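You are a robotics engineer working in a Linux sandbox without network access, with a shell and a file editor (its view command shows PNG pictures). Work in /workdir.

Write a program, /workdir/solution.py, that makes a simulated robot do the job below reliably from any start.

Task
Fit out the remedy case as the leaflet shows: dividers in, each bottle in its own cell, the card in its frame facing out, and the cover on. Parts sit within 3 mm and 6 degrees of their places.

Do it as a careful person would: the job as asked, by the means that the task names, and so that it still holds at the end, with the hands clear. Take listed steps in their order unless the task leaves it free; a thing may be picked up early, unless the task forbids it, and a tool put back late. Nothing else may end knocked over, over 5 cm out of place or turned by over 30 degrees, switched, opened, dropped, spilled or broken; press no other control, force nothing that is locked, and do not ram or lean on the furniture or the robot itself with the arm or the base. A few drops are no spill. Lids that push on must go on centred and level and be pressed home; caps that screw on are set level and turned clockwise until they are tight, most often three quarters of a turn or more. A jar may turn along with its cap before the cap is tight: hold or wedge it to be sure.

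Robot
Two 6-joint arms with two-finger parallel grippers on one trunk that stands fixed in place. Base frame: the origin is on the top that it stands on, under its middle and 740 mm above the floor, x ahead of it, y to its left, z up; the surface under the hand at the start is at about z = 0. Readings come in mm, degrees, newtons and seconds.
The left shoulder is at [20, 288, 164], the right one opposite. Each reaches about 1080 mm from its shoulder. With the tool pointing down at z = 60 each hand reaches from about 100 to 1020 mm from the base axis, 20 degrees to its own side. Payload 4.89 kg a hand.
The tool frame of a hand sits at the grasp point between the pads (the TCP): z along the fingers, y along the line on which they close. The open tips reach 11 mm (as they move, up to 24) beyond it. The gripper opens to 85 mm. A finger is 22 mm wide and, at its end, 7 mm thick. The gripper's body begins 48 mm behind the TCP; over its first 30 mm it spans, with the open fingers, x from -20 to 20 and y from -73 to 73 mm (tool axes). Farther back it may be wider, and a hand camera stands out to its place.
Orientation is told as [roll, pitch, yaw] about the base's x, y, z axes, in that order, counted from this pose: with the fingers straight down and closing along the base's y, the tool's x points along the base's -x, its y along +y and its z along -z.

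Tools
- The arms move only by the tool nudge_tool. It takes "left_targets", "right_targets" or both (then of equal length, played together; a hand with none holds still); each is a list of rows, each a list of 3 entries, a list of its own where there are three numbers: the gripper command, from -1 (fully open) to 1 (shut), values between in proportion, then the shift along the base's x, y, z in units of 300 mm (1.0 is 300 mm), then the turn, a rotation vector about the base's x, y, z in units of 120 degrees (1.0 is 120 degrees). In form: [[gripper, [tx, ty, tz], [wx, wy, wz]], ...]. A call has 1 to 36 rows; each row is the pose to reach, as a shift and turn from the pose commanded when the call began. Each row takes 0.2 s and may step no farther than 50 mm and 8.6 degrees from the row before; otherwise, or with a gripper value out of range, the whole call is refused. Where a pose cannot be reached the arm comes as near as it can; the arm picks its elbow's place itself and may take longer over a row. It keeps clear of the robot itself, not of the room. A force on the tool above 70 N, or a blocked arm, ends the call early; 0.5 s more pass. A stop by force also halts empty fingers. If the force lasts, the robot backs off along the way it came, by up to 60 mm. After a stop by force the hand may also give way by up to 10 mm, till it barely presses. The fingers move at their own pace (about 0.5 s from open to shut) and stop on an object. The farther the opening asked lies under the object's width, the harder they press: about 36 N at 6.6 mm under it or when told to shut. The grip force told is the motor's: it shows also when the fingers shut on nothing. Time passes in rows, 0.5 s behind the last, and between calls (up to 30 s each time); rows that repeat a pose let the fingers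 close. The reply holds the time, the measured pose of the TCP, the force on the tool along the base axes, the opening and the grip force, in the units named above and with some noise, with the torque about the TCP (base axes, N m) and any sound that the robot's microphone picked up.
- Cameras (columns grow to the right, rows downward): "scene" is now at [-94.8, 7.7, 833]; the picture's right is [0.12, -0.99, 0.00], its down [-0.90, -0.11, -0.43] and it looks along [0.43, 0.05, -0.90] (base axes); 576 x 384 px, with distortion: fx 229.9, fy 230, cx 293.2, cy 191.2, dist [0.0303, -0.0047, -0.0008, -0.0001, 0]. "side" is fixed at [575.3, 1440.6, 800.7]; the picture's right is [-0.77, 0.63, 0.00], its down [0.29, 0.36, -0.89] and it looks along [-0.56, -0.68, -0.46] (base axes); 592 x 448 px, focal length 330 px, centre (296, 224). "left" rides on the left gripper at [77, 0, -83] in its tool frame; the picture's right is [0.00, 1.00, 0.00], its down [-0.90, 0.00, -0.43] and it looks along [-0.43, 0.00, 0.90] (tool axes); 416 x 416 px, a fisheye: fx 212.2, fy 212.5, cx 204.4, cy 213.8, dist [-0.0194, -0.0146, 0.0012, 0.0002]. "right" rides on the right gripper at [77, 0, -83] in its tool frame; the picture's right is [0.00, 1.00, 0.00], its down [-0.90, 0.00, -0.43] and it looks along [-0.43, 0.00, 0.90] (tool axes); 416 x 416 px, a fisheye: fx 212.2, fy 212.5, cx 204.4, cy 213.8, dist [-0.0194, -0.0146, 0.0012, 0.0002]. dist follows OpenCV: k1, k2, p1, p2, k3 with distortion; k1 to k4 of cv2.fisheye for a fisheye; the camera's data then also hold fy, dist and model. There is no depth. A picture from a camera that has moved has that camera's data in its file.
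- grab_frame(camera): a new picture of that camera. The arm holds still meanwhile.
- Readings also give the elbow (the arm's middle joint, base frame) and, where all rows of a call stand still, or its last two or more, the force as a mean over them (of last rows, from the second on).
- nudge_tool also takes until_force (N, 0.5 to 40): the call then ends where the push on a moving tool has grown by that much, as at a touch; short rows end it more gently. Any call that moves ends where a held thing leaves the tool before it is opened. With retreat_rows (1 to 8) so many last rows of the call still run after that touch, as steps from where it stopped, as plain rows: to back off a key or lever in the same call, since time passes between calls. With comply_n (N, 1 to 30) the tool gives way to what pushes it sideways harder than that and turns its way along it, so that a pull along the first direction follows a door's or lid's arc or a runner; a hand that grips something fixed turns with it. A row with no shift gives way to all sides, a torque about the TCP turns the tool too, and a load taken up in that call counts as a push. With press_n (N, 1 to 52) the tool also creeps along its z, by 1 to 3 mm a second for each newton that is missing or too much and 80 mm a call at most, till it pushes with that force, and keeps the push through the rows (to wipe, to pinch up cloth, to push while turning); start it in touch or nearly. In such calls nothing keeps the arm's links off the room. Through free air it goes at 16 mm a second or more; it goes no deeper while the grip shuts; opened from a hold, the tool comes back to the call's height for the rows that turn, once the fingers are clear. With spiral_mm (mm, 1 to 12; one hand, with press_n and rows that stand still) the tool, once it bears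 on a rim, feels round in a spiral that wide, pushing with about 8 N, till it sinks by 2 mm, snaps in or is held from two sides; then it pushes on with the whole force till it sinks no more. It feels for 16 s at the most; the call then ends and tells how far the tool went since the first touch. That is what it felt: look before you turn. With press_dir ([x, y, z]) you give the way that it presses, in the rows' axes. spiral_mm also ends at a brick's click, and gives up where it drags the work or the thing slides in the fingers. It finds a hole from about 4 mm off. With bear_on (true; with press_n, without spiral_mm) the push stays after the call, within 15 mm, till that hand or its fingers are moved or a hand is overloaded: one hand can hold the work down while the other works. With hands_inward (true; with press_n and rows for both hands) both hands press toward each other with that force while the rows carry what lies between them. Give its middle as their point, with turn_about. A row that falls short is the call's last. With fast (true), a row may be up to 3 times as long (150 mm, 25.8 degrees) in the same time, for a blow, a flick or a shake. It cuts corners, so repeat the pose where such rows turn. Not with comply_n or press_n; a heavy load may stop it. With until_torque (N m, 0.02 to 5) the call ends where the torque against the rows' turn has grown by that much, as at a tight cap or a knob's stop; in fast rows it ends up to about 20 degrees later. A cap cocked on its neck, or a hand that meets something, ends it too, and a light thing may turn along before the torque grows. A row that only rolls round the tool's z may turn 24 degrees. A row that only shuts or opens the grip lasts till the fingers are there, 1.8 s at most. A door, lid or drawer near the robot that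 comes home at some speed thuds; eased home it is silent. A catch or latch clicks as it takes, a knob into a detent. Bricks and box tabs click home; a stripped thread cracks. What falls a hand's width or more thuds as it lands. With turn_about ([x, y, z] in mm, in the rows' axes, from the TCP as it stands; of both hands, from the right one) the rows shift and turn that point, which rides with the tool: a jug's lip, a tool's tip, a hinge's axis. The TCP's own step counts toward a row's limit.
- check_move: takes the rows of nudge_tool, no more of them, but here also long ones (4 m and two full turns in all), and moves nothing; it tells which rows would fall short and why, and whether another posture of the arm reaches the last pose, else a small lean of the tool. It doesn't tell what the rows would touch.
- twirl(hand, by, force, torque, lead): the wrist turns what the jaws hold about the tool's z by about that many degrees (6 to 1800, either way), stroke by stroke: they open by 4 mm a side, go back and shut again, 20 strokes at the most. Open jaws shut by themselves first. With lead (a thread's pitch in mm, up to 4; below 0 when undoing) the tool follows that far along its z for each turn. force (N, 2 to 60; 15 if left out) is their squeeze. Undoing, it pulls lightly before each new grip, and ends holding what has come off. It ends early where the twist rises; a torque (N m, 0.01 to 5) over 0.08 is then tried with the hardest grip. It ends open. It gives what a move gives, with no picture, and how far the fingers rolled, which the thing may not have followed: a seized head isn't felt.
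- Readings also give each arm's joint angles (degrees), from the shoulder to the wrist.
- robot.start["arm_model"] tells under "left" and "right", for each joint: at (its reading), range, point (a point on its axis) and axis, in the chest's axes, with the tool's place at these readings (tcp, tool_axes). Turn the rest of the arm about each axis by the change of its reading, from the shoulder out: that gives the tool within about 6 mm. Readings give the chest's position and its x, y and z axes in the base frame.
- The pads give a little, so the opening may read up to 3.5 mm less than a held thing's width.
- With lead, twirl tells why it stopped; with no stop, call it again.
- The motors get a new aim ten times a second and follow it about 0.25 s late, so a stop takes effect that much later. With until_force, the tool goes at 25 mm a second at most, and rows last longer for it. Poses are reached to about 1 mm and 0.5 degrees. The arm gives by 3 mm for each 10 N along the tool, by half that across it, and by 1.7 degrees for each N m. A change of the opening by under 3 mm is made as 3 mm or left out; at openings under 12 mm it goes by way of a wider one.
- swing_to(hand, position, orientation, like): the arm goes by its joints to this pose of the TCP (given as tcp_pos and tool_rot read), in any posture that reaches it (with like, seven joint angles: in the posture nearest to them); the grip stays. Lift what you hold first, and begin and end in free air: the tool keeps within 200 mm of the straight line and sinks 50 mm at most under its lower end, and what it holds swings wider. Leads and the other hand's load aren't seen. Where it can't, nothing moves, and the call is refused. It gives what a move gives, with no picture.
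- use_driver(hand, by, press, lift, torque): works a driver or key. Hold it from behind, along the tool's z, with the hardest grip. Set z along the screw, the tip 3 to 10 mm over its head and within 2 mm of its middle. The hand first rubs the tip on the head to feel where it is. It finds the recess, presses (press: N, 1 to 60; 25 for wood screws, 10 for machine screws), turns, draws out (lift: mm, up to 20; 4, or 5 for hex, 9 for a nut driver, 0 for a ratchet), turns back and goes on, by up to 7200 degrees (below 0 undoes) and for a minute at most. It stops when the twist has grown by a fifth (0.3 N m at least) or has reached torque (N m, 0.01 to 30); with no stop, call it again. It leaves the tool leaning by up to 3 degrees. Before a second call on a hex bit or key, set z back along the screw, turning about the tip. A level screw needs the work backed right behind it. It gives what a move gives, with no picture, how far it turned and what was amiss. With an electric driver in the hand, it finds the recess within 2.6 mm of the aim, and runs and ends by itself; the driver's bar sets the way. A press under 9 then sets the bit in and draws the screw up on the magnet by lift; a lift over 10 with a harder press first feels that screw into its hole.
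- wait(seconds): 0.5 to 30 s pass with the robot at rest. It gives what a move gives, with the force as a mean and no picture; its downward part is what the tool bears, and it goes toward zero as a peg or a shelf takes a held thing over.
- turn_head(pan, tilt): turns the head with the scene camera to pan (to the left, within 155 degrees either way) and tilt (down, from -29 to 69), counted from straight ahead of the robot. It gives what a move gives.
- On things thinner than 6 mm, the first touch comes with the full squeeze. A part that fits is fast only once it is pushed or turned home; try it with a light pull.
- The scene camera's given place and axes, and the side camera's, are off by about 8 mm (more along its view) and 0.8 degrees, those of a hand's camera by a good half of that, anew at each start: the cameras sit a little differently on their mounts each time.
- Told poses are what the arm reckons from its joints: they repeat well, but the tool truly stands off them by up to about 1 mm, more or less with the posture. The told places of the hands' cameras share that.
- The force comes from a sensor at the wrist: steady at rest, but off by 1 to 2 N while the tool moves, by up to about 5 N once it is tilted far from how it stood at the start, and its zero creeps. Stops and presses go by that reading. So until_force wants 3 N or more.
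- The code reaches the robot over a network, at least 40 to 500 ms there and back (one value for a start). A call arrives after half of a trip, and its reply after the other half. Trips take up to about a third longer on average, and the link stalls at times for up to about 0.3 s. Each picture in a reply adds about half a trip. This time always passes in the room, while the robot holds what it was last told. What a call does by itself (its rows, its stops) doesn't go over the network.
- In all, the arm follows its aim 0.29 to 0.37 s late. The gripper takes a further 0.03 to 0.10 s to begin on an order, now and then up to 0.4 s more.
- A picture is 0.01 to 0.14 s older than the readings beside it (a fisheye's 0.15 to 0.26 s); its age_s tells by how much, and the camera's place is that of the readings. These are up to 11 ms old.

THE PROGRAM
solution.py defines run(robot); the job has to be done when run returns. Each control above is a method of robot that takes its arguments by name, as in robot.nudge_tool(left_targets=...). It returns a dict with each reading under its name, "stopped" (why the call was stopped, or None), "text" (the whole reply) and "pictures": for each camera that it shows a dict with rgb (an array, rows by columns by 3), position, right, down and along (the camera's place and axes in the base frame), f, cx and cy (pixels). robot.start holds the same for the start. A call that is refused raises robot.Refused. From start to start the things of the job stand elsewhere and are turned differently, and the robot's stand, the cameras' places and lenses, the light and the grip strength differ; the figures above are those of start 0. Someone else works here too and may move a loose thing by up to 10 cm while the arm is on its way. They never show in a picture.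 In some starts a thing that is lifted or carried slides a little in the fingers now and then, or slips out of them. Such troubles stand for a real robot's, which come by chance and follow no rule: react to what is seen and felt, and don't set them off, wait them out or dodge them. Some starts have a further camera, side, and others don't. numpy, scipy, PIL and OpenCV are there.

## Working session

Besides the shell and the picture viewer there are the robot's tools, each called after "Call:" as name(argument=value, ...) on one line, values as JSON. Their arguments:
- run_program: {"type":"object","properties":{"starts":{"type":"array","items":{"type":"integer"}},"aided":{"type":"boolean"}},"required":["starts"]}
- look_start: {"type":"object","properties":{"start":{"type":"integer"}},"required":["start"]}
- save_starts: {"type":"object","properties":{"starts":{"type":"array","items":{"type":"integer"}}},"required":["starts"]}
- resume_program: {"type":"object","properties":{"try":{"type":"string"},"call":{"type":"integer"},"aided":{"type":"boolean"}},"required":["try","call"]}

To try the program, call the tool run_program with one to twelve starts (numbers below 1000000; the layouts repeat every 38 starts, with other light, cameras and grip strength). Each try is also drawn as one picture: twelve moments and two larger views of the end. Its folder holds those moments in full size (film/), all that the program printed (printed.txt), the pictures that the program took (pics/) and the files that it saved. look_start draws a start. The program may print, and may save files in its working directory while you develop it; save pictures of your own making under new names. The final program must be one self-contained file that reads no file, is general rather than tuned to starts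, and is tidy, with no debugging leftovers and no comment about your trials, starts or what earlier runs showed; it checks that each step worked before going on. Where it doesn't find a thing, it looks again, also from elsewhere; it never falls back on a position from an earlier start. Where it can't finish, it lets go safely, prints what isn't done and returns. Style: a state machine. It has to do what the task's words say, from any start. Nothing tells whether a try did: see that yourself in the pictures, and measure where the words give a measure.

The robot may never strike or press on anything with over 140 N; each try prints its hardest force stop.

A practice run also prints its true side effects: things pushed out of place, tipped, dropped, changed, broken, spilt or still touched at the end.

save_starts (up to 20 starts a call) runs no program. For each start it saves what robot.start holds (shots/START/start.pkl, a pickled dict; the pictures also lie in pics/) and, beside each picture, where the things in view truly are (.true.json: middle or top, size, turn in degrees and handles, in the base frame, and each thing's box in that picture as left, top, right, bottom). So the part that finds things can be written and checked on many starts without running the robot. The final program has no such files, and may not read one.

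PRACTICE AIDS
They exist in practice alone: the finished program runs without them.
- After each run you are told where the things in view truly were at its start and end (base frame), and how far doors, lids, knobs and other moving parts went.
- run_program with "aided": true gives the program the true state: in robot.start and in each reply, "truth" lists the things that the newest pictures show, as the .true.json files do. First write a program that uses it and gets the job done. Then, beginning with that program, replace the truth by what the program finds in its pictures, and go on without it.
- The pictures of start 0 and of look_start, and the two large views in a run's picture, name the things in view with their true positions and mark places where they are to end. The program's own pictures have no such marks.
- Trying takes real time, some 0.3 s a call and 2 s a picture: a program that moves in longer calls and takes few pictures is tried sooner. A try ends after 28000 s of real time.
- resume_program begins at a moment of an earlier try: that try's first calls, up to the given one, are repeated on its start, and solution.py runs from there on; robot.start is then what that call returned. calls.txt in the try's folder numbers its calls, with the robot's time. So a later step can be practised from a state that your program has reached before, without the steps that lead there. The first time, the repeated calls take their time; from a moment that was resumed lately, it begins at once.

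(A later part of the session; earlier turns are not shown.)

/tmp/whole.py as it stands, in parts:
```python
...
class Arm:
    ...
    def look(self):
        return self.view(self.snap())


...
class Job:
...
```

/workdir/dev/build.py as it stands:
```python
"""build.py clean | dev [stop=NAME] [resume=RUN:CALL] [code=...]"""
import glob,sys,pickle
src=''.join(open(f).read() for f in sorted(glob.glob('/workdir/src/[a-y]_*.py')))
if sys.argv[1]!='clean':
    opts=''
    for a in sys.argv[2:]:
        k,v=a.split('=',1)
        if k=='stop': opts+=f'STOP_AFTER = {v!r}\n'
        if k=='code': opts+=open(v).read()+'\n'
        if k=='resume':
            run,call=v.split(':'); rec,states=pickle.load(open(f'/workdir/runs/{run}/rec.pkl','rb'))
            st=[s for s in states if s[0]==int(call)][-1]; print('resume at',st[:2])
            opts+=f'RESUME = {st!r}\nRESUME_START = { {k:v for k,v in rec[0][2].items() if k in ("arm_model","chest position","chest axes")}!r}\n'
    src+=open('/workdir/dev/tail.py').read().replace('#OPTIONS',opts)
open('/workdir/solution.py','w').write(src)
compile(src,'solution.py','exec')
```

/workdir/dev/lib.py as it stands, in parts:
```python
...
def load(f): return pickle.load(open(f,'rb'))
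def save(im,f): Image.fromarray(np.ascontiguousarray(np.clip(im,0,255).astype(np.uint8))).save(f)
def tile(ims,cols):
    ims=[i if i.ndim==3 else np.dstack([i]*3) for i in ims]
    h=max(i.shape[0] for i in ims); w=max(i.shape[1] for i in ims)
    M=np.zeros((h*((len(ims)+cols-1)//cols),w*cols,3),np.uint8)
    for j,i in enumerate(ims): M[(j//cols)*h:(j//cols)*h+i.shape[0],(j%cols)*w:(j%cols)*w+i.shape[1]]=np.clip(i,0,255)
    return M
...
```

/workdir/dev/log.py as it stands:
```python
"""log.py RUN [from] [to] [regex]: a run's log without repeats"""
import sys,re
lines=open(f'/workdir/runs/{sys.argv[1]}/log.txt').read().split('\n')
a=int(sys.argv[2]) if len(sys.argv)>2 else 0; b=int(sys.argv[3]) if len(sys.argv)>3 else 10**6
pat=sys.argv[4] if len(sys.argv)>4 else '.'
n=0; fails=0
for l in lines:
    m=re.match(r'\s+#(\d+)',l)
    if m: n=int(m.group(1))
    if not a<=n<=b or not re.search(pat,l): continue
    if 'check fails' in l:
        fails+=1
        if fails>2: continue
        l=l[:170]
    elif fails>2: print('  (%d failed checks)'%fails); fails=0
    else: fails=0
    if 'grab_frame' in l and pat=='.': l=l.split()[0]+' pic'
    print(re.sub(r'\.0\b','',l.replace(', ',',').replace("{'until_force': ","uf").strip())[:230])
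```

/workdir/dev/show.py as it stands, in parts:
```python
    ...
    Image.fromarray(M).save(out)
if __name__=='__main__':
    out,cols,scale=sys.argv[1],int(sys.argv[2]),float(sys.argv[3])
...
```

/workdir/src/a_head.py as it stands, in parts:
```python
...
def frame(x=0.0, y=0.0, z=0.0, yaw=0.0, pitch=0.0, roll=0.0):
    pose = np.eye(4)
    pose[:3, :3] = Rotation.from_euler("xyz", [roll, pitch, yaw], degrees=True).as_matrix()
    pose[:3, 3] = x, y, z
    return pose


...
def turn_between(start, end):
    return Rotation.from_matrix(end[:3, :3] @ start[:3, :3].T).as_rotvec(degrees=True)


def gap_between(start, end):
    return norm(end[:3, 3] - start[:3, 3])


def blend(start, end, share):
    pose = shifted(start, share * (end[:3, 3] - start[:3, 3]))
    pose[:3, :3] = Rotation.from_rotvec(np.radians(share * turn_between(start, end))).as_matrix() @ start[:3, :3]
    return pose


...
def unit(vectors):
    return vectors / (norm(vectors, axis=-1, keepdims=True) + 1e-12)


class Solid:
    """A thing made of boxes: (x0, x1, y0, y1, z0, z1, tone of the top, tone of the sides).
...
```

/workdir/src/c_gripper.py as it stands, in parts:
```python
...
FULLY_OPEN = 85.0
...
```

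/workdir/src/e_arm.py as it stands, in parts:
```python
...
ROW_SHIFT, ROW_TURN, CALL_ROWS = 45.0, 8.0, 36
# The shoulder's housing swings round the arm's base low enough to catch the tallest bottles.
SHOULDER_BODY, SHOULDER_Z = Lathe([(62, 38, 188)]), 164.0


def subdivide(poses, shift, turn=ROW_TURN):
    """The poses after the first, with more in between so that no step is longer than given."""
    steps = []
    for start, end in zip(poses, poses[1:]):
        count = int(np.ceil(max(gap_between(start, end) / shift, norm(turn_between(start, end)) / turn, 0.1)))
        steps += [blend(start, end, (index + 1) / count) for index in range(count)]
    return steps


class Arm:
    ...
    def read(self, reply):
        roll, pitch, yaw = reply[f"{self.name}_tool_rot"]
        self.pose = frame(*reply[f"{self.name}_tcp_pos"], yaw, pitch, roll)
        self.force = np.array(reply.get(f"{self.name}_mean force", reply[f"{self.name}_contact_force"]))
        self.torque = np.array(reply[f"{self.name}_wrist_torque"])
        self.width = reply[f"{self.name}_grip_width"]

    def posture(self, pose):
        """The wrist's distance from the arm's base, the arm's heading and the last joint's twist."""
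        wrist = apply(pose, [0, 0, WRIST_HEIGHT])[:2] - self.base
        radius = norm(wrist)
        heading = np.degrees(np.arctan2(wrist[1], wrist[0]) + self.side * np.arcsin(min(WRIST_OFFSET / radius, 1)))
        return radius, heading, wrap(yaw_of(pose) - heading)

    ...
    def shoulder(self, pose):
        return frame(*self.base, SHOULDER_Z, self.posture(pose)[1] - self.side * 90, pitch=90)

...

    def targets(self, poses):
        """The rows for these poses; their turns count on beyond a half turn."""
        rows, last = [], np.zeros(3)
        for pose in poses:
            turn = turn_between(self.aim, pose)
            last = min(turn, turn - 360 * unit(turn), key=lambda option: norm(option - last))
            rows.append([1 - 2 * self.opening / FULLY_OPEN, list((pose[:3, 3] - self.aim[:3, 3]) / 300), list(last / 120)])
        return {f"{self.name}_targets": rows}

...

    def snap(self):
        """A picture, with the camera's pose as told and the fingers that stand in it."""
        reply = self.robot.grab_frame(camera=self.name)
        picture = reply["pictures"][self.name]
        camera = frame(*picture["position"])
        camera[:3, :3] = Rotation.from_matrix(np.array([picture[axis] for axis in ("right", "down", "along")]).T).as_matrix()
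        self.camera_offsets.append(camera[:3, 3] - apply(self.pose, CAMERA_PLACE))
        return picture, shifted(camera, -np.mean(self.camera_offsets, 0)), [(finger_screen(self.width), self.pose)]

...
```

Call:
run_program(starts=[2,37], aided=true)

```text
start 2: the program ran to its end; ended at 16 s after 9 calls; force stops 0; side effects: none; picture: runs/011_start2/film.png
truly, at the start (base frame, mm): walnut remedy case middle [310.0, 159.0, 24.0], turned -87.0 degrees; long divider middle [317.0, 377.0, 22.0], turned -75.0 degrees; long divider middle [352.0, 386.0, 22.0], turned -75.0 degrees; short divider middle [213.0, 349.0, 22.0], turned -75.0 degrees; short divider middle [248.0, 359.0, 22.0], turned -75.0 degrees; short divider middle [282.0, 368.0, 22.0], turned -75.0 degrees; yarrow dropper bottle middle [121.0, -242.0, 52.0], turned -17.0 degrees; arnica dropper bottle middle [332.0, 4.0, 52.0], turned -177.0 degrees; valerian dropper bottle middle [407.0, -227.0, 52.0], turned -176.0 degrees; nettle dropper bottle middle [477.0, -197.0, 52.0], turned -34.0 degrees; sage spray bottle middle [366.0, -67.0, 47.0], turned -168.0 degrees; chamomile spray bottle middle [295.0, -123.0, 47.0], turned 154.0 degrees; hawthorn spray bottle middle [226.0, -22.0, 47.0], turned -7.0 degrees; juniper spray bottle middle [223.0, -133.0, 47.0], turned 120.0 degrees; skullcap pill bottle middle [139.0, -137.0, 35.0], turned -17.0 degrees; fennel pill bottle middle [165.0, 203.0, 35.0], turned -173.0 degrees
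truly, at the end (base frame, mm): walnut remedy case middle [310.0, 159.0, 24.0], turned -87.0 degrees; long divider middle [317.0, 377.0, 22.0], turned -75.0 degrees; long divider middle [352.0, 386.0, 22.0], turned -75.0 degrees; short divider middle [213.0, 349.0, 22.0], turned -75.0 degrees; short divider middle [248.0, 359.0, 22.0], turned -75.0 degrees; short divider middle [282.0, 368.0, 22.0], turned -75.0 degrees; yarrow dropper bottle middle [121.0, -242.0, 52.0], turned -18.0 degrees; arnica dropper bottle middle [332.0, 4.0, 52.0], turned -177.0 degrees; valerian dropper bottle middle [407.0, -227.0, 52.0], turned -176.0 degrees; nettle dropper bottle middle [477.0, -197.0, 52.0], turned -34.0 degrees; sage spray bottle middle [366.0, -67.0, 47.0], turned -168.0 degrees; chamomile spray bottle middle [295.0, -123.0, 47.0], turned 154.0 degrees; hawthorn spray bottle middle [226.0, -22.0, 47.0], turned -7.0 degrees; juniper spray bottle middle [223.0, -133.0, 47.0], turned 120.0 degrees; skullcap pill bottle middle [139.0, -137.0, 35.0], turned -17.0 degrees; fennel pill bottle middle [165.0, 203.0, 35.0], turned -173.0 degrees
True True True
[('yarrow d', [121.0, -242.0, 52.0], 0), ('arnica d', [332.0, 4.0, 52.0], 0), ('valerian', [407.0, -227.0, 52.0], 0), ('nettle d', [477.0, -197.0, 52.0], 0)]
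calls 9 real 14 cpu 1 tries 0000000000000000000

start 37: the program ran to its end; ended at 16 s after 9 calls; force stops 0; side effects: none; picture: runs/011_start37/film.png
truly, at the start (base frame, mm): walnut remedy case middle [300.0, -3.0, 24.0], turned -94.0 degrees; long divider middle [358.0, 230.0, 22.0], turned -63.0 degrees; long divider middle [390.0, 246.0, 22.0], turned -63.0 degrees; short divider middle [262.0, 180.0, 22.0], turned -63.0 degrees; short divider middle [294.0, 197.0, 22.0], turned -63.0 degrees; short divider middle [326.0, 213.0, 22.0], turned -63.0 degrees; yarrow dropper bottle middle [151.0, 29.0, 52.0], turned -71.0 degrees; arnica dropper bottle middle [92.0, -10.0, 52.0], turned 85.0 degrees; valerian dropper bottle middle [53.0, -222.0, 52.0], turned -176.0 degrees; nettle dropper bottle middle [184.0, -220.0, 52.0], turned 137.0 degrees; sage spray bottle middle [193.0, -334.0, 47.0], turned 25.0 degrees; chamomile spray bottle middle [435.0, -296.0, 47.0], turned -161.0 degrees; hawthorn spray bottle middle [415.0, -223.0, 47.0], turned 75.0 degrees; juniper spray bottle middle [298.0, -359.0, 47.0], turned 39.0 degrees; skullcap pill bottle middle [370.0, -361.0, 35.0], turned -175.0 degrees; fennel pill bottle middle [503.0, -189.0, 35.0], turned -90.0 degrees
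truly, at the end (base frame, mm): walnut remedy case middle [300.0, -3.0, 24.0], turned -94.0 degrees; long divider middle [358.0, 230.0, 22.0], turned -63.0 degrees; long divider middle [390.0, 246.0, 22.0], turned -63.0 degrees; short divider middle [262.0, 180.0, 22.0], turned -63.0 degrees; short divider middle [294.0, 197.0, 22.0], turned -63.0 degrees; short divider middle [326.0, 213.0, 22.0], turned -63.0 degrees; yarrow dropper bottle middle [151.0, 29.0, 52.0], turned -71.0 degrees; arnica dropper bottle middle [92.0, -10.0, 52.0], turned 85.0 degrees; valerian dropper bottle middle [53.0, -222.0, 52.0], turned -176.0 degrees; nettle dropper bottle middle [184.0, -220.0, 52.0], turned 137.0 degrees; sage spray bottle middle [193.0, -334.0, 47.0], turned 25.0 degrees; chamomile spray bottle middle [435.0, -296.0, 47.0], turned -161.0 degrees; hawthorn spray bottle middle [415.0, -223.0, 47.0], turned 75.0 degrees; juniper spray bottle middle [298.0, -359.0, 47.0], turned 39.0 degrees; skullcap pill bottle middle [370.0, -361.0, 35.0], turned -175.0 degrees; fennel pill bottle middle [503.0, -189.0, 35.0], turned -90.0 degrees
True False True
[('yarrow d', [151.0, 29.0, 52.0], 0), ('arnica d', [92.0, -10.0, 52.0], 0), ('valerian', [53.0, -222.0, 52.0], 0), ('nettle d', [184.0, -220.0, 52.0], 0)]
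calls 9 real 15 cpu 1 tries 0000000000000000000
```

```bash
cd /workdir; python3 dev/log.py 011_start37; sed -i 's/Lathe(\[(62, 38, 188)\])/Lathe([(63, 38, 186)])/' src/e_arm.py
```

```text
#2 4s l rows 16  pos [349.7,286.5,600.4] rot [0,-0.1,0] F [1.4,-0.4,-0.8] T [0.07,0.17,0.01] w 85.2
#4 9s r rows 19  pos [195.3,-131.1,399.8] rot [0,0,39.9] F [0.3,0.2,0] T [-0.01,0.04,0] w 85.2
#6 13s r rows 14  pos [369.6,-498.3,400.8] rot [0.8,0.3,-39.2] F [0.4,-0.3,0.1] T [0.04,0.05,0] w 85.2 STOP stopped in row 14 (right hand): the arm was blocked (upper arm on something outside); the commanded pose is now the measur
TRUTH sage spray bottle [193,-334,47] yaw 25 -> [195,-337,47] yaw 25 tilt 4
#8 16s r rows 9  pos [329.8,-280.5,329.1] rot [0,9.9,0] F [-0.3,0.2,-0.2] T [-0.02,-0.03,0.02] w 85.2
TRUTH sage spray bottle [195,-337,47] yaw 25 -> [193,-334,47] yaw 25 tilt 0
#9 pic
```

```bash
cd /workdir; python3 - <<'EOF'
s=open('src/e_arm.py').read()
a=s.index("# The shoulder's housing"); b=s.index("def subdivide")
s=s[:a]+'''# The shoulder swings round the arm's base low enough to catch a bottle; x points from the base to it.
SHOULDER_BODY = Solid([(108, 168, -45, 45, 80, 90), (96, 180, -62, 62, 90, 105), (40, 200, -75, 75, 105, 230)])


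'''+s[b:]
s=s.replace("return frame(*self.base, SHOULDER_Z, self.posture(pose)[1] - self.side * 90, pitch=90)","return frame(*self.base, 0, self.posture(pose)[1] - self.side * 90)")
a=s.index("    def targets("); b=s.index("    def snap(")
s=s[:a]+'''    def turns_to(self, poses):
        """The turns from the aim to these poses, counting on beyond a half turn."""
        turns = [np.zeros(3)]
        for pose in poses:
            turn = turn_between(self.aim, pose)
            turns.append(min(turn, turn - 360 * unit(turn), key=lambda option: norm(option - turns[-1])))
        return np.array(turns[1:])

    def targets(self, poses):
        grip = 1 - 2 * self.opening / FULLY_OPEN
        return {f"{self.name}_targets": [[grip, ((pose[:3, 3] - self.aim[:3, 3]) / 300).tolist(), (turn / 120).tolist()]
                                         for pose, turn in zip(poses, self.turns_to(poses))]}

    def can_follow(self, poses):
        """Asks the robot whether it can take these poses in turn without meeting itself."""
        sparse = poses[::-1][::len(poses) // CALL_ROWS + 1][::-1]
        try:
            return f"{self.name} hand would fall short" not in self.robot.check_move(**self.targets(sparse))
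        except self.robot.Refused:
            return False

    def follow(self, poses, step=ROW_SHIFT, settle=1, **options):
        """Leads the hand through the poses. False if it was stopped or fell short."""
        rows = subdivide([self.aim, *poses], step) + [poses[-1]] * settle
        self.parked = False
        while rows:
            too_long = norm(np.diff(self.turns_to(rows[:CALL_ROWS]), axis=0), axis=1) > ROW_TURN + 0.5
            count = np.argmax(np.r_[too_long, True]) + 1
            batch, rows = rows[:count], rows[count:]
            reply = self.robot.nudge_tool(**self.targets(batch), **options)
            self.read(reply)
            miss = max(gap_between(self.pose, batch[-1]), 2 * norm(turn_between(self.pose, batch[-1])))
            if reply["stopped"] or miss > 5:
                self.aim = self.pose
                return False
            self.aim = batch[-1]
        if not options:
            self.aim = blend(self.aim, self.pose, 0.3 if miss < 1.2 else 1.0)
        return True

    def set_opening(self, opening):
        self.opening = float(np.clip(opening, 0, FULLY_OPEN))
        self.read(self.robot.nudge_tool(**self.targets([self.aim] * 3)))

'''+s[b:]
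open('src/e_arm.py','w').write(s)
EOF
python3 dev/build.py dev "stop=green dropper bottle"
```

```text
(no output)
```

Call:
run_program(starts=[0], aided=true)

```text
start 0: the program ran to its end; ended at 641 s after 408 calls; force stops 0; side effects: none; picture: runs/012_start0/film.png
truly, at the start (base frame, mm): walnut remedy case middle [257.0, 46.0, 24.0], turned -86.0 degrees; long divider middle [299.0, 280.0, 22.0], turned -90.0 degrees; long divider middle [335.0, 280.0, 22.0], turned -90.0 degrees; short divider middle [191.0, 279.0, 22.0], turned -90.0 degrees; short divider middle [227.0, 279.0, 22.0], turned -90.0 degrees; short divider middle [263.0, 280.0, 22.0], turned -90.0 degrees; yarrow dropper bottle middle [176.0, -314.0, 52.0], turned 82.0 degrees; arnica dropper bottle middle [269.0, -102.0, 52.0], turned -89.0 degrees; valerian dropper bottle middle [247.0, -320.0, 52.0], turned 103.0 degrees; nettle dropper bottle middle [476.0, -310.0, 52.0], turned 32.0 degrees; sage spray bottle middle [351.0, -317.0, 47.0], turned 90.0 degrees; chamomile spray bottle middle [106.0, 67.0, 47.0], turned 80.0 degrees; hawthorn spray bottle middle [109.0, -131.0, 47.0], turned 107.0 degrees; juniper spray bottle middle [392.0, -110.0, 47.0], turned -91.0 degrees; skullcap pill bottle middle [335.0, -108.0, 35.0], turned 81.0 degrees; fennel pill bottle middle [96.0, -238.0, 35.0], turned -179.0 degrees
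truly, at the end (base frame, mm): walnut remedy case middle [257.0, 48.0, 24.0], turned -85.0 degrees; long divider middle [239.0, 46.0, 24.0], turned -85.0 degrees; long divider middle [283.0, 50.0, 24.0], turned -86.0 degrees; short divider middle [190.0, 279.0, 22.0], turned -90.0 degrees; short divider middle [226.0, 279.0, 22.0], turned -90.0 degrees; short divider middle [261.0, 48.0, 24.0], turned 5.0 degrees; yarrow dropper bottle middle [176.0, -314.0, 52.0], turned 82.0 degrees; arnica dropper bottle middle [269.0, -102.0, 52.0], turned -89.0 degrees; valerian dropper bottle middle [247.0, -320.0, 52.0], turned 103.0 degrees; nettle dropper bottle middle [476.0, -310.0, 52.0], turned 32.0 degrees; sage spray bottle middle [351.0, -317.0, 47.0], turned 90.0 degrees; chamomile spray bottle middle [106.0, 67.0, 47.0], turned 80.0 degrees; hawthorn spray bottle middle [109.0, -131.0, 47.0], turned 107.0 degrees; juniper spray bottle middle [392.0, -110.0, 47.0], turned -91.0 degrees; skullcap pill bottle middle [335.0, -108.0, 35.0], turned 81.0 degrees; fennel pill bottle middle [96.0, -238.0, 35.0], turned -179.0 degrees
Not done: short divider 2, short divider 3, red dropper bottle, yellow dropper bottle, blue dropper bottle, green dropper bottle, green spray bottle, yellow spray bottle, red spray bottle, blue spray bottle, blue pill bottle, green pill bottle, yellow pill bottle, red pill bottle, card, cover
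calls 408 real 944 cpu 149 tries 2119000000000000000
```

```bash
cd /workdir; python3 dev/log.py 012_start0 28 150 | grep -v "rows [0-9]*  pos.*w 85" | cut -c1-200
```

```text
#28 pic
fit survey q 0.55 n 3341 at [258.8,45.8,0,0,0,93.8] moved [0.9,1.8,0,0,0,0.8]
fit survey q 0.29 n 3100 at [247.7,198.8,0,0,0,3.2] moved [-0.3,1.3,0,0,0,0.2]
fit survey q 0.25 n 2906 at [245.8,240.5,0,0,0,0.4] moved [0.2,0.5,0,0,0,0.4]
#31 pic
#34 pic
#37 pic
fit calibrate q 0.90 n 1770 at [261.1,47.5,0,0,0,93.5] moved [1.5,-2.4,0,0,0,-0.3]
fit calibrate q 0.90 n 1770 at [261.1,47.5,0,0,0,93.5] moved [0,0,0,0,0,0]
fit calibrate q 0.96 n 1762 at [261.1,47.5,0,0,0,-86.5] moved [0,0,0,0,0,0]
#42 pic
#45 pic
#48 pic
fit calibrate q 0.95 n 1727 at [260.8,46.1,0,0,0,-85.9] moved [1.4,-0.3,0,0,0,0.6]
fit calibrate q 0.95 n 1728 at [260.8,46.1,0,0,0,-85.9] moved [-0,-0,0,0,0,0]
fit calibrate q 0.89 n 1732 at [260.8,46.1,0,0,0,94.1] moved [0,0,0,0,0,-0]
fit find_cover q 0.46 n 2169 at [443.4,44.5,0,0,0,84.3] moved [-0.5,-0.5,0,0,0,3.3]
fit find_cover q 0.46 n 2173 at [443.4,44.5,0,0,0,84.3] moved [-0.6,-0.5,0,0,0,-2.7]
fit find_cover q 0.46 n 2174 at [443.4,44.5,0,0,0,84.3] moved [-0.5,-0.5,0,0,0,0.3]
fit see_rack q 0.68 n 3056 at [263.2,279.1,0,0,0,-89.9] moved [-1.7,-1.5,0,0,0,0.1]
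fit see_rack q 0.54 n 3073 at [263.2,279,0,0,0,90.1] moved [-0.8,1.5,0,0,0,0.1]
fit see_rack q 0.54 n 2781 at [227.3,279.1,0,0,0,90.1] moved [1.7,-0.1,0,0,0,-2.9]
fit see_rack q 0.42 n 2962 at [227.5,233.3,0,0,0,90.3] moved [-1.3,2.4,0,0,0,-5.7]
fit see_rack q 0.47 n 2503 at [227.3,323.9,0,0,0,89.9] moved [-3.7,2.1,0,0,0,5.9]
fit see_rack q 0.45 n 3192 at [263.4,240.2,0,0,0,-89.8] moved [4.5,-1.9,0,0,0,-5.8]
cpu 32.2
CHOOSE
APPROACH long divider 1
#53 107s l rows 3  pos [335.2,278.9,159.9] rot [-0.2,0.1,-89.7] F [0.2,-0.8,-0.5] T [0.12,0.02,0] w 21.2
#54 pic
fit see_rack q 0.93 n 539 at [262.7,279.6,0,0,0,-90] moved [-0.5,-0.6,0,0,0,-0.1]
fit see_part q 0.96 n 110 at [334.8,279.8,6,0,0,-90] moved [-0.1,0.1,0,0,0,0]
GRASP long divider 1
#55 108s l rows 1  pos [334.3,279.6,159.9] rot [-0.2,0.1,-89.7] F [0,-0.9,-0.4] T [0.13,-0.02,0] w 21.2
#56 114s l rows 24 uf6} pos [334.9,279.7,47.3] rot [0.1,-0.2,-90.1] F [0,0,0.3] T [0,-0.01,0.01] w 21.2
#57 116s l rows 3  pos [334.8,279.7,47.3] rot [0.1,-0.2,-90.1] F [0.2,-0.1,0.6] T [0.01,0.03,0.01] w 3.9
#58 pic
fit see_hold q 0.97 n 62 at [334.8,279.3,5.8,0.1,-0.1,-90.3] moved [0.3,-0,-0.2,0,0.1,-0.2]
CARRY long divider 1
#59 117s l rows 3  pos [334.4,279.9,87] rot [0.1,-0.2,-90.1] F [-0.2,-0.4,-1] T [0.05,-0.03,0] w 3.9
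#61 121s l rows 11  pos [282.8,48,96.1] rot [0,-0.2,-85.5] F [0.4,-0.4,0.1] T [0.05,0.03,0.01] w 3.9
#62 pic
fit see_hold q 0.96 n 60 at [282.9,46.3,53.3,0,-1.9,-85.8] moved [1.2,0,-1.3,-0,-1.8,-0.1]
fit see_case q 0.85 n 414 at [260.7,46.1,0,0,0,-85.8] moved [-0,-0.2,0,0,0,0.1]
INSERT long divider 1
#63 123s l rows 2  pos [282.7,47.6,96.6] rot [-0.1,1.9,-85.5] F [0.3,-0.3,-0.3] T [0.04,0.04,0.01] w 3.9
#64 127s l rows 18 uf6} pos [283.1,47.5,81] rot [0,1.8,-85.5] F [-0.4,-4.1,2.5] T [0.19,-0.05,0.03] w 3.9
#65 130s l rows 12 uf12} pos [282.7,47.9,55.1] rot [0,1.2,-85.5] F [-0.6,0.4,3.4] T [-0.15,-0.07,0] w 3.9
#66 132s l rows 8 uf8} pos [282.9,47.9,53.4] rot [-0.1,1.3,-85.5] F [-0.7,-0.5,1.4] T [0.03,-0.09,0.01] w 3.9 STOP stopped in row 6 (left hand): the force on the tool changed by as much as was asked; 
CARRY long divider 1
#67 134s l rows 3  pos [282.5,47.7,93.1] rot [-0.1,1.8,-85.5] F [-0.7,-0.4,-0.9] T [0.05,-0.1,-0.01] w 3.9
#69 136s l rows 4  pos [282.7,47.8,96.9] rot [-0.1,1.8,-85.5] F [-0.2,-0.4,-0.9] T [0.05,-0.04,-0.01] w 3.9
#70 pic
fit see_hold q 0.98 n 54 at [282.7,47.7,53,-0.1,-1.5,-85.8] moved [-0,0,-1.1,-0,-1.6,0]
fit see_case q 0.89 n 417 at [260.6,47.2,0,0,0,-85.7] moved [-1.1,0,0,0,0,0.1]
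INSERT long divider 1
#71 137s l rows 2  pos [282.9,47.6,97.8] rot [0.4,3.4,-85.5] F [-1,-0.5,-0.3] T [0.07,-0.15,0] w 3.9
#72 142s l rows 18 uf6} pos [282.7,48,81.1] rot [-0.1,3.4,-85.5] F [-0.5,-0.7,1.1] T [0.04,-0.09,0.01] w 3.9
#73 145s l rows 12 uf12} pos [282.5,48.2,55.6] rot [0,3,-85.5] F [-0.5,0.6,3.1] T [-0.16,-0.08,0.01] w 3.9
#74 147s l rows 8 uf8} pos [282.8,48,53.2] rot [0,3.2,-85.5] F [0.5,-0.7,0.8] T [-0.06,0.03,0.04] w 3.9 STOP stopped in row 7 (left hand): the force on the tool changed by as much as was asked; the co
RELEASE long divider 1
#75 149s l rows 3  pos [282.8,48,53.3] rot [-0.1,3.2,-85.5] F [0.2,-0.5,-0.2] T [0.07,0.02,0.01] w 16.8
#76 150s l rows 3  pos [282,47.8,77.9] rot [0.1,3.6,-85.5] F [-0.2,-0.6,-0.1] T [0.08,-0.04,0.01] w 16.8
#77 152s l rows 3  pos [282.4,48.3,160.1] rot [0,3.6,-85.5] F [-0.1,-0.8,-0.4] T [0.12,-0.02,-0.01] w 16.8
CHECK long divider 1
#78 pic
fit see_case q 0.86 n 471 at [260.3,47.8,0,0,0,-85.7] moved [-0.6,-0.2,0,0,0,0]
fit check q 0.92 n 109 at [282.2,49.6,8,0,0,-85.7] moved [-0.2,-0.1,0,0,0,0]
CHOOSE
APPROACH long divider 2
#80 156s l rows 9  pos [298.3,279,159.9] rot [-0.1,0.1,-89.8] F [-0.6,-0.6,-0.6] T [0.08,-0.1,0] w 16.8
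#81 157s l rows 3  pos [298.4,279,159.9] rot [-0.1,0.2,-89.8] F [-0.6,-0.7,-0.6] T [0.09,-0.1,0] w 20.7
#82 pic
fit see_rack q 0.95 n 413 at [262.2,279.2,0,0,0,-90.1] moved [0.4,-0.4,0,0,0,-0.1]
fit see_part q 0.98 n 108 at [298.3,279.2,6,0,0,-90] moved [-0,0.1,0,0,0,0]
GRASP long divider 2
#83 159s l rows 1  pos [298.4,279,159.9] rot [-0.1,0.2,-89.8] F [-0.6,-0.9,-0.6] T [0.12,-0.11,0.01] w 20.7
#84 164s l rows 24 uf6} pos [298.3,279,47.7] rot [-0.1,0.2,-89.8] F [-0.4,-0.4,0.3] T [0.06,-0.06,0.01] w 20.7
#85 166s l rows 3  pos [298.4,279,47.7] rot [-0.1,0.2,-90.3] F [0.4,-0.6,0.2] T [0.08,-0.05,0.03] w 3.9
#86 pic
fit see_hold q 0.94 n 62 at [298.3,278.9,5.5,-0.1,-1.2,-90.4] moved [0.3,-0,-0.5,-0,-1.4,-0.1]
CARRY long divider 2
#87 168s l rows 3  pos [298.2,278.9,87] rot [-0.1,0.2,-90.3] F [0.3,-0.5,-0.9] T [0.07,0.03,0] w 3.9
#89 172s l rows 12  pos [238.6,45.8,96.4] rot [0.2,1.3,-85.6] F [-0.3,-0.7,0.4] T [0.09,-0.05,0.01] w 3.9
#90 pic
fit see_hold q 0.98 n 62 at [238.4,46.4,54.1,0.3,-0,-85.9] moved [0,-0.2,-0.1,0.1,0,-0.2]
fit see_case q 0.91 n 527 at [260.5,47.9,0,0,0,-85.7] moved [-0.1,0.2,0,0,0,0]
INSERT long divider 2
#91 174s l rows 2  pos [238.6,45.9,96.3] rot [0.1,1.4,-85.6] F [-0.3,-0.4,0.3] T [0.05,-0.05,0.01] w 3.9
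#92 178s l rows 19 uf6} pos [238.8,46.1,79.2] rot [0.1,1.4,-85.1] F [-0.1,-0.8,-0.2] T [0.1,-0.01,0] w 3.9
#93 181s l rows 12 uf12} pos [238.9,45.4,53.9] rot [0.1,1.2,-85.1] F [-0.7,0,1.7] T [-0.03,-0.07,0] w 3.9
#94 184s l rows 8 uf8} pos [239.2,45.2,49.6] rot [0.1,1.1,-85.2] F [-1.9,2.8,8.6] T [-0.13,0.02,-0.05] w 3.9
RELEASE long divider 2
#95 186s l rows 3  pos [239.2,45.2,49.6] rot [0.1,1.1,-85.2] F [0.1,0.1,0.3] T [-0.01,0,0.01] w 16.8
#96 188s l rows 3  pos [239,45.6,70.9] rot [0.1,1,-85.2] F [-0.2,-0.4,-0.4] T [0.04,-0.03,-0.01] w 16.8
#97 189s l rows 3  pos [239.2,46.1,160.4] rot [-0.1,1.1,-85.2] F [-0.2,-0.5,-0.2] T [0.07,-0.03,0] w 16.8
CHECK long divider 2
#98 pic
fit see_case q 0.87 n 585 at [260.3,48.1,0,0,0,-85.7] moved [-0.2,-0.2,0,0,0,-0.1]
fit check q 0.95 n 109 at [238.7,46.1,8,0,0,-85.7] moved [0.3,0.4,0,0,0,0]
CHOOSE
APPROACH short divider 1
#100 193s l rows 9  pos [262.3,279.2,160.1] rot [-0.1,0.2,-90] F [0,-0.9,-0.3] T [0.13,-0.02,0] w 16.8
#101 194s l rows 3  pos [262.3,279.1,160.1] rot [-0.1,0.2,-90] F [0.2,-1,-0.3] T [0.14,0.01,0] w 20.7
#102 pic
fit see_rack q 0.97 n 278 at [261.9,279,0,0,0,-90.1] moved [0.2,-0.4,0,0,0,-0.1]
fit see_part q 1.00 n 71 at [262,279,6,0,0,-90] moved [-0,0.2,0,0,0,0.1]
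GRASP short divider 1
#103 196s l rows 1  pos [262.3,279.1,160.1] rot [-0.1,0.2,-90] F [0.2,-0.9,-0.4] T [0.13,0.01,0] w 20.7
#104 202s l rows 24 uf6} pos [262.3,278.9,47.2] rot [-0.1,0.2,-90] F [0.1,-0.7,0.6] T [0.09,0.01,0.01] w 20.7
#105 203s l rows 3  pos [262.4,278.9,47.3] rot [0,-0.1,-90] F [0.1,-0.5,0.3] T [0.08,0,0.01] w 3.9
#106 pic
fit see_hold q 0.95 n 42 at [262.2,278.7,6.1,0.1,-0.6,-90.2] moved [0.1,-0.2,0.1,0.1,-0.5,-0.2]
CARRY short divider 1
#107 205s l rows 3  pos [262,278.7,86.9] rot [0,-0.1,-90] F [-0.1,-0.6,-0.7] T [0.09,-0.01,-0.01] w 3.9
#109 210s l rows 18  pos [260.6,48.4,95.4] rot [0,0.6,4.4] F [-0.3,-0.5,0.1] T [0.08,-0.06,0.02] w 3.9
#110 pic
fit see_hold q 1.00 n 43 at [260.1,48.3,53.6,0,-0.8,4.1] moved [-0.1,0.1,-0.6,-0,-0.9,-0.1]
fit see_case q 0.86 n 605 at [261.2,48.2,0,0,0,-85.6] moved [-0.1,0.9,0,0,0,0.1]
INSERT short divider 1
#111 212s l rows 2  pos [262.5,48.7,95.8] rot [0,1.4,4.7] F [0.2,-0.9,-0.9] T [0.13,0.03,-0.01] w 3.9
#112 217s l rows 19 uf6} pos [262.2,48.4,79] rot [0,1.4,4.7] F [-0.2,-0.6,-0.1] T [0.08,-0.03,0.02] w 3.9
#113 220s l rows 12 uf12} pos [262.1,48.6,52.9] rot [0,1.4,4.7] F [-0.1,-0.5,-0.1] T [0.06,-0.02,0.01] w 3.9
#114 222s l rows 8 uf8} pos [262.1,48,49] rot [-0.1,0.9,4.7] F [-0.4,-1.1,0.3] T [0.15,-0.05,0] w 3.9 STOP stopped in row 8 (left hand): the force on the tool changed by as much as was asked; the comm
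RELEASE short divider 1
#115 224s l rows 3  pos [262.1,48,49] rot [-0.1,0.9,4.7] F [-0.2,-1.2,-0.2] T [0.17,-0.02,0] w 16.8
#116 226s l rows 3  pos [262,48.4,73.6] rot [-0.1,0.9,4.7] F [-0.3,-0.9,-0.8] T [0.12,-0.04,0.01] w 16.8
#117 227s l rows 3  pos [262.3,48.1,160.3] rot [-0.1,0.9,4.7] F [-0.1,-0.5,-0.9] T [0.05,-0.02,0] w 16.8
CHECK short divider 1
#118 pic
fit see_case q 0.89 n 763 at [261,48.2,0,0,0,-85.8] moved [-0,-0.1,0,0,0,-0.1]
fit check q 0.96 n 74 at [261.8,48.3,8,0,0,4.2] moved [0.8,-0,0,0,0,-0]
CHOOSE
APPROACH short divider 2
#120 236s l rows 36  pos [172.9,718.7,399.7] rot [0.2,0.1,93.9] F [0.1,-0.5,-1] T [0.08,0,0] w 16.8
#121 check fails: right hand would fall short: row 17,18,19,20,21,22 (row 17: the arm would meet the other arm; short by 38 mm and 4 degrees; no clear posture
#122 check fails: right hand would fall short: row 17,18,19,20,21,22 (row 17: the arm would meet the other arm; short by 12 mm and 1 degrees; no clear posture
  (8 failed checks)
SEARCH short divider 2
#130 243s l rows 16  pos [329.5,379.9,330.5] rot [-0.1,10,0.1] F [0.6,0.2,-0.1] T [-0.01,0.08,-0.01] w 16.8
#131 pic
#133 246s l rows 7  pos [470.3,380,300.1] rot [0.1,0.2,0.1] F [-0.7,-0.8,-0.2] T [0.12,-0.11,0.01] w 16.8
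#134 pic
#136 249s l rows 9  pos [469.9,160,300.4] rot [0.1,0.2,0.1] F [0.3,0.2,-0.4] T [-0.03,0.06,0] w 16.8
#137 pic
#139 252s l rows 7  pos [329.8,160.3,330.1] rot [-0.1,9.7,0.1] F [0.1,-0.4,-0.3] T [0.06,0.02,-0.02] w 16.8
#140 pic
#142 259s l rows 28  pos [173.3,718.5,399.7] rot [0,0,93.9] F [0.2,-1.1,-0.4] T [0.16,0.02,0.01] w 16.8
#145 pic
#148 pic
```

```bash
cd /workdir; python3 dev/log.py 012_start0 120 128 | head -0; grep "check fails" runs/012_start0/log.txt | head -8 | cut -c1-330 | sed -n '1p;5p'; cd dev; cat > t22.py <<'EOF'
from lib import *
def alltruth(s):
    T={}
    for f in glob.glob(f'/workdir/shots/{s}/**/*.true.json',recursive=True):
        for t in json.load(open(f))['things']: T[t['name'],tuple(t['centre'])]=t
    return list(T.values())
if __name__=='__main__':
  for s in range(38):
    T=alltruth(s); L=np.mean([t['centre'] for t in T if t['name']=='long divider'],0); S=np.mean([t['centre'] for t in T if t['name']=='short divider'],0)
    u=unit((L-S)[:2]); o=S[:2]+36*u; card=o-108*u; sd=o-72*u
    def need(p):
        d=np.array([u[1],-u[0]]); 
        return min((abs(a),a) for a in range(-60,61) if norm(p+d*242*np.sin(np.radians(a))-[60,420])>226)[1]
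    c=[t for t in T if 'case' in t['name']][0]
    print(s,'card',card.round(),'rL %.0f rR %.0f pitch %d'%(norm(card-[60,420]),norm(card-[60,-420]),need(card)),'| short3 rL %.0f pitch %d'%(norm(sd-[60,420]),need(sd)),'| case',c['centre'][:2],c['yaw'],'rL %.0f'%norm(np.subtract(c['centre'][:2],[60,420])))
EOF
python3 t22.py
```

```text
  #121 check fails: right hand would fall short: row 17, 18, 19, 20, 21, 22 (row 17: the arm would meet the other arm; short by 38.0 mm and 4.0 degrees; no clear posture reaches the last pose from here; it does with the tool turned by [0.0, 15.0, 0.0] degrees about the base axes)
  #125 check fails: right hand would fall short: row 17, 18, 19, 20, 21, 22 (row 17: the arm would meet the other arm; short by 38.0 mm and 4.0 degrees; no clear posture reaches the last pose from here; it does with the tool turned by [0.0, 30.0, 0.0] degrees about the base axes)
0 card [155. 279.] rL 170 rR 705 pitch 16 | short3 rL 192 pitch 11 | case [257.0, 46.0] -86.0 rL 423
1 card [235. 450.] rL 178 rR 887 pitch -21 | short3 rL 211 pitch -9 | case [262.0, 201.0] -90.0 rL 298
2 card [178. 340.] rL 142 rR 769 pitch 25 | short3 rL 168 pitch 19 | case [310.0, 159.0] -87.0 rL 361
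3 card [212. 418.] rL 152 rR 852 pitch -42 | short3 rL 188 pitch -30 | case [191.0, 196.0] -179.0 rL 259
4 card [220. 237.] rL 243 rR 676 pitch 0 | short3 rL 251 pitch 0 | case [317.0, 46.0] -92.0 rL 454
5 card [340. 310.] rL 301 rR 782 pitch 0 | short3 rL 337 pitch 0 | case [230.0, 67.0] 76.0 rL 392
6 card [257. 387.] rL 200 rR 830 pitch -23 | short3 rL 236 pitch 0 | case [308.0, 142.0] -93.0 rL 373
7 card [247. 316.] rL 214 rR 760 pitch 5 | short3 rL 242 pitch 0 | case [225.0, 94.0] -89.0 rL 365
8 card [167. 238.] rL 211 rR 667 pitch 4 | short3 rL 215 pitch 3 | case [315.0, 63.0] -89.0 rL 439
9 card [202. 261.] rL 213 rR 695 pitch 4 | short3 rL 233 pitch 0 | case [294.0, 13.0] -106.0 rL 469
10 card [333. 314.] rL 293 rR 783 pitch 0 | short3 rL 324 pitch 0 | case [307.0, 109.0] -86.0 rL 397
11 card [334. 275.] rL 310 rR 747 pitch 0 | short3 rL 330 pitch 0 | case [301.0, 94.0] -91.0 rL 405
12 card [253. 372.] rL 199 rR 815 pitch 19 | short3 rL 234 pitch 0 | case [290.0, 110.0] -94.0 rL 386
13 card [254. 248.] rL 259 rR 696 pitch 0 | short3 rL 278 pitch 0 | case [275.0, 50.0] -88.0 rL 428
14 card [191. 368.] rL 141 rR 799 pitch 26 | short3 rL 169 pitch 20 | case [221.0, 179.0] -16.0 rL 290
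15 card [102. 203.] rL 221 rR 624 pitch 2 | short3 rL 230 pitch 0 | case [261.0, -4.0] -93.0 rL 469
16 card [301. 298.] rL 270 rR 757 pitch 0 | short3 rL 303 pitch 0 | case [191.0, 73.0] 160.0 rL 371
17 card [207. 366.] rL 157 rR 800 pitch 22 | short3 rL 184 pitch 15 | case [281.0, 129.0] -87.0 rL 365
18 card [224. 176.] rL 294 rR 618 pitch 0 | short3 rL 303 pitch 0 | case [319.0, -16.0] -88.0 rL 507
19 card [208. 320.] rL 179 rR 755 pitch 14 | short3 rL 202 pitch 8 | case [277.0, 96.0] -89.0 rL 390
20 card [225. 434.] rL 165 rR 870 pitch -25 | short3 rL 199 pitch -15 | case [160.0, 140.0] -16.0 rL 297
21 card [191. 329.] rL 159 rR 760 pitch 30 | short3 rL 194 pitch 19 | case [291.0, 25.0] -93.0 rL 458
22 card [229. 360.] rL 179 rR 798 pitch 32 | short3 rL 215 pitch 14 | case [174.0, 64.0] -95.0 rL 374
23 card [199. 456.] rL 144 rR 887 pitch -25 | short3 rL 171 pitch -19 | case [292.0, 163.0] 93.0 rL 346
24 card [340. 140.] rL 396 rR 627 pitch 0 | short3 rL 409 pitch 0 | case [300.0, -99.0] -89.0 rL 572
25 card [190. 260.] rL 206 rR 693 pitch 5 | short3 rL 214 pitch 3 | case [306.0, 40.0] -90.0 rL 453
26 card [279. 278.] rL 261 rR 731 pitch 0 | short3 rL 296 pitch 0 | case [275.0, 64.0] -95.0 rL 416
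27 card [192. 302.] rL 177 rR 734 pitch 17 | short3 rL 207 pitch 8 | case [224.0, 41.0] -94.0 rL 413
28 card [227. 249.] rL 239 rR 690 pitch 0 | short3 rL 250 pitch 0 | case [318.0, 53.0] -87.0 rL 449
29 card [112. 269.] rL 159 rR 691 pitch 18 | short3 rL 178 pitch 14 | case [275.0, 14.0] -89.0 rL 459
30 card [250. 446.] rL 192 rR 887 pitch -12 | short3 rL 221 pitch -3 | case [277.0, 165.0] -177.0 rL 335
31 card [162. 311.] rL 149 rR 738 pitch 20 | short3 rL 166 pitch 17 | case [207.0, 78.0] 85.0 rL 372
32 card [160. 313.] rL 146 rR 740 pitch 25 | short3 rL 174 pitch 19 | case [303.0, 61.0] -92.0 rL 434
33 card [120. 214.] rL 214 rR 637 pitch 3 | short3 rL 216 pitch 3 | case [294.0, 2.0] -92.0 rL 479
34 card [158. 263.] rL 185 rR 690 pitch 10 | short3 rL 194 pitch 8 | case [270.0, 29.0] 84.0 rL 444
35 card [300. 217.] rL 314 rR 681 pitch 0 | short3 rL 323 pitch 0 | case [216.0, 25.0] -23.0 rL 425
36 card [ 34. 185.] rL 237 rR 605 pitch 0 | short3 rL 238 pitch 0 | case [218.0, -63.0] -94.0 rL 508
37 card [230. 164.] rL 308 rR 608 pitch 0 | short3 rL 314 pitch 0 | case [300.0, -3.0] -94.0 rL 486Exception ignored on flushing sys.stdout:
BrokenPipeError: [Errno 32] Broken pipe
```

```bash
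cd /workdir; cat >> dev/lib.py <<'EOF'
import whole
class Run:
    """a recorded dev run"""
    def __init__(s,name):
        s.dir=f'/workdir/runs/{name}'; s.rec,s.states=load(s.dir+'/rec.pkl')
    def state(s,n): return pickle.loads([x for x in s.states if x[0]<n][-1][2])
    def after(s,n): return pickle.loads([x for x in s.states if x[0]>=n][0][2])
    def rgb(s,n): return cv2.imread(s.dir+'/p%04d.png'%n)[...,::-1]
    def job(s,n,after=False):
        """the job as at the state in which call n was made, with the arms' readings of then"""
        class R: start=s.rec[0][2]; Refused=Exception
        job=Job(R()); st=s.after(n) if after else s.state(n)
        for p,d in zip(job.scene.parts,st['parts']): vars(p).update({k:v for k,v in d.items() if k in ('pose','fitted','tries','in_rack')})
        vars(job.scene).update(st['scene'])
        for a,d in zip(job.arms,st['arms']): vars(a).update(d)
        job.arm=job.arms[st['arm']]; job.part=job.scene.parts[st['part']] if st['part'] is not None else None
        vars(job).update(st['job'])
        last=[r for r in s.rec[:n+1] if r[2] and 'left_tcp_pos' in r[2]][-1][2]
        for a in job.arms: a.read(last); a.aim=a.pose
        return job
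    def view(s,n,job=None):
        job=job or s.job(n); cam=s.rec[n][1]['camera']; arm=job.arms[cam=='right']
        if arm.table_colour is None:
            st=s.after(n)['arms'][cam=='right']; arm.table_colour,arm.mount,arm.camera_offsets=st['table_colour'],st['mount'],st['camera_offsets']
        pic=dict(s.rec[n][2]['pictures'][cam],rgb=s.rgb(n))
        class R:
            def grab_frame(self,camera): return {'pictures':{cam:pic}}
        arm.robot=R(); return arm.look()
    def truth(s,n): return [r for r in s.rec[:n+1] if r[2] and 'truth' in r[2]][-1][2]['truth']
def big(rgb,k=2): return np.rot90(cv2.resize(np.ascontiguousarray(rgb),None,fx=k,fy=k,interpolation=cv2.INTER_CUBIC),2)
EOF
cd dev; cat > t23.py <<'EOF'
from lib import *
r=Run('012_start0'); ims=[]
for n in (58,62,70,86,90,106,110):
    job=r.job(n,True); v=r.view(n,job)
    ims.append(big(r.rgb(n)[60:416,150:260],3))
save(tile(ims,7),'../v/a.png')
EOF
python3 t23.py
```

```text
(no output)
```

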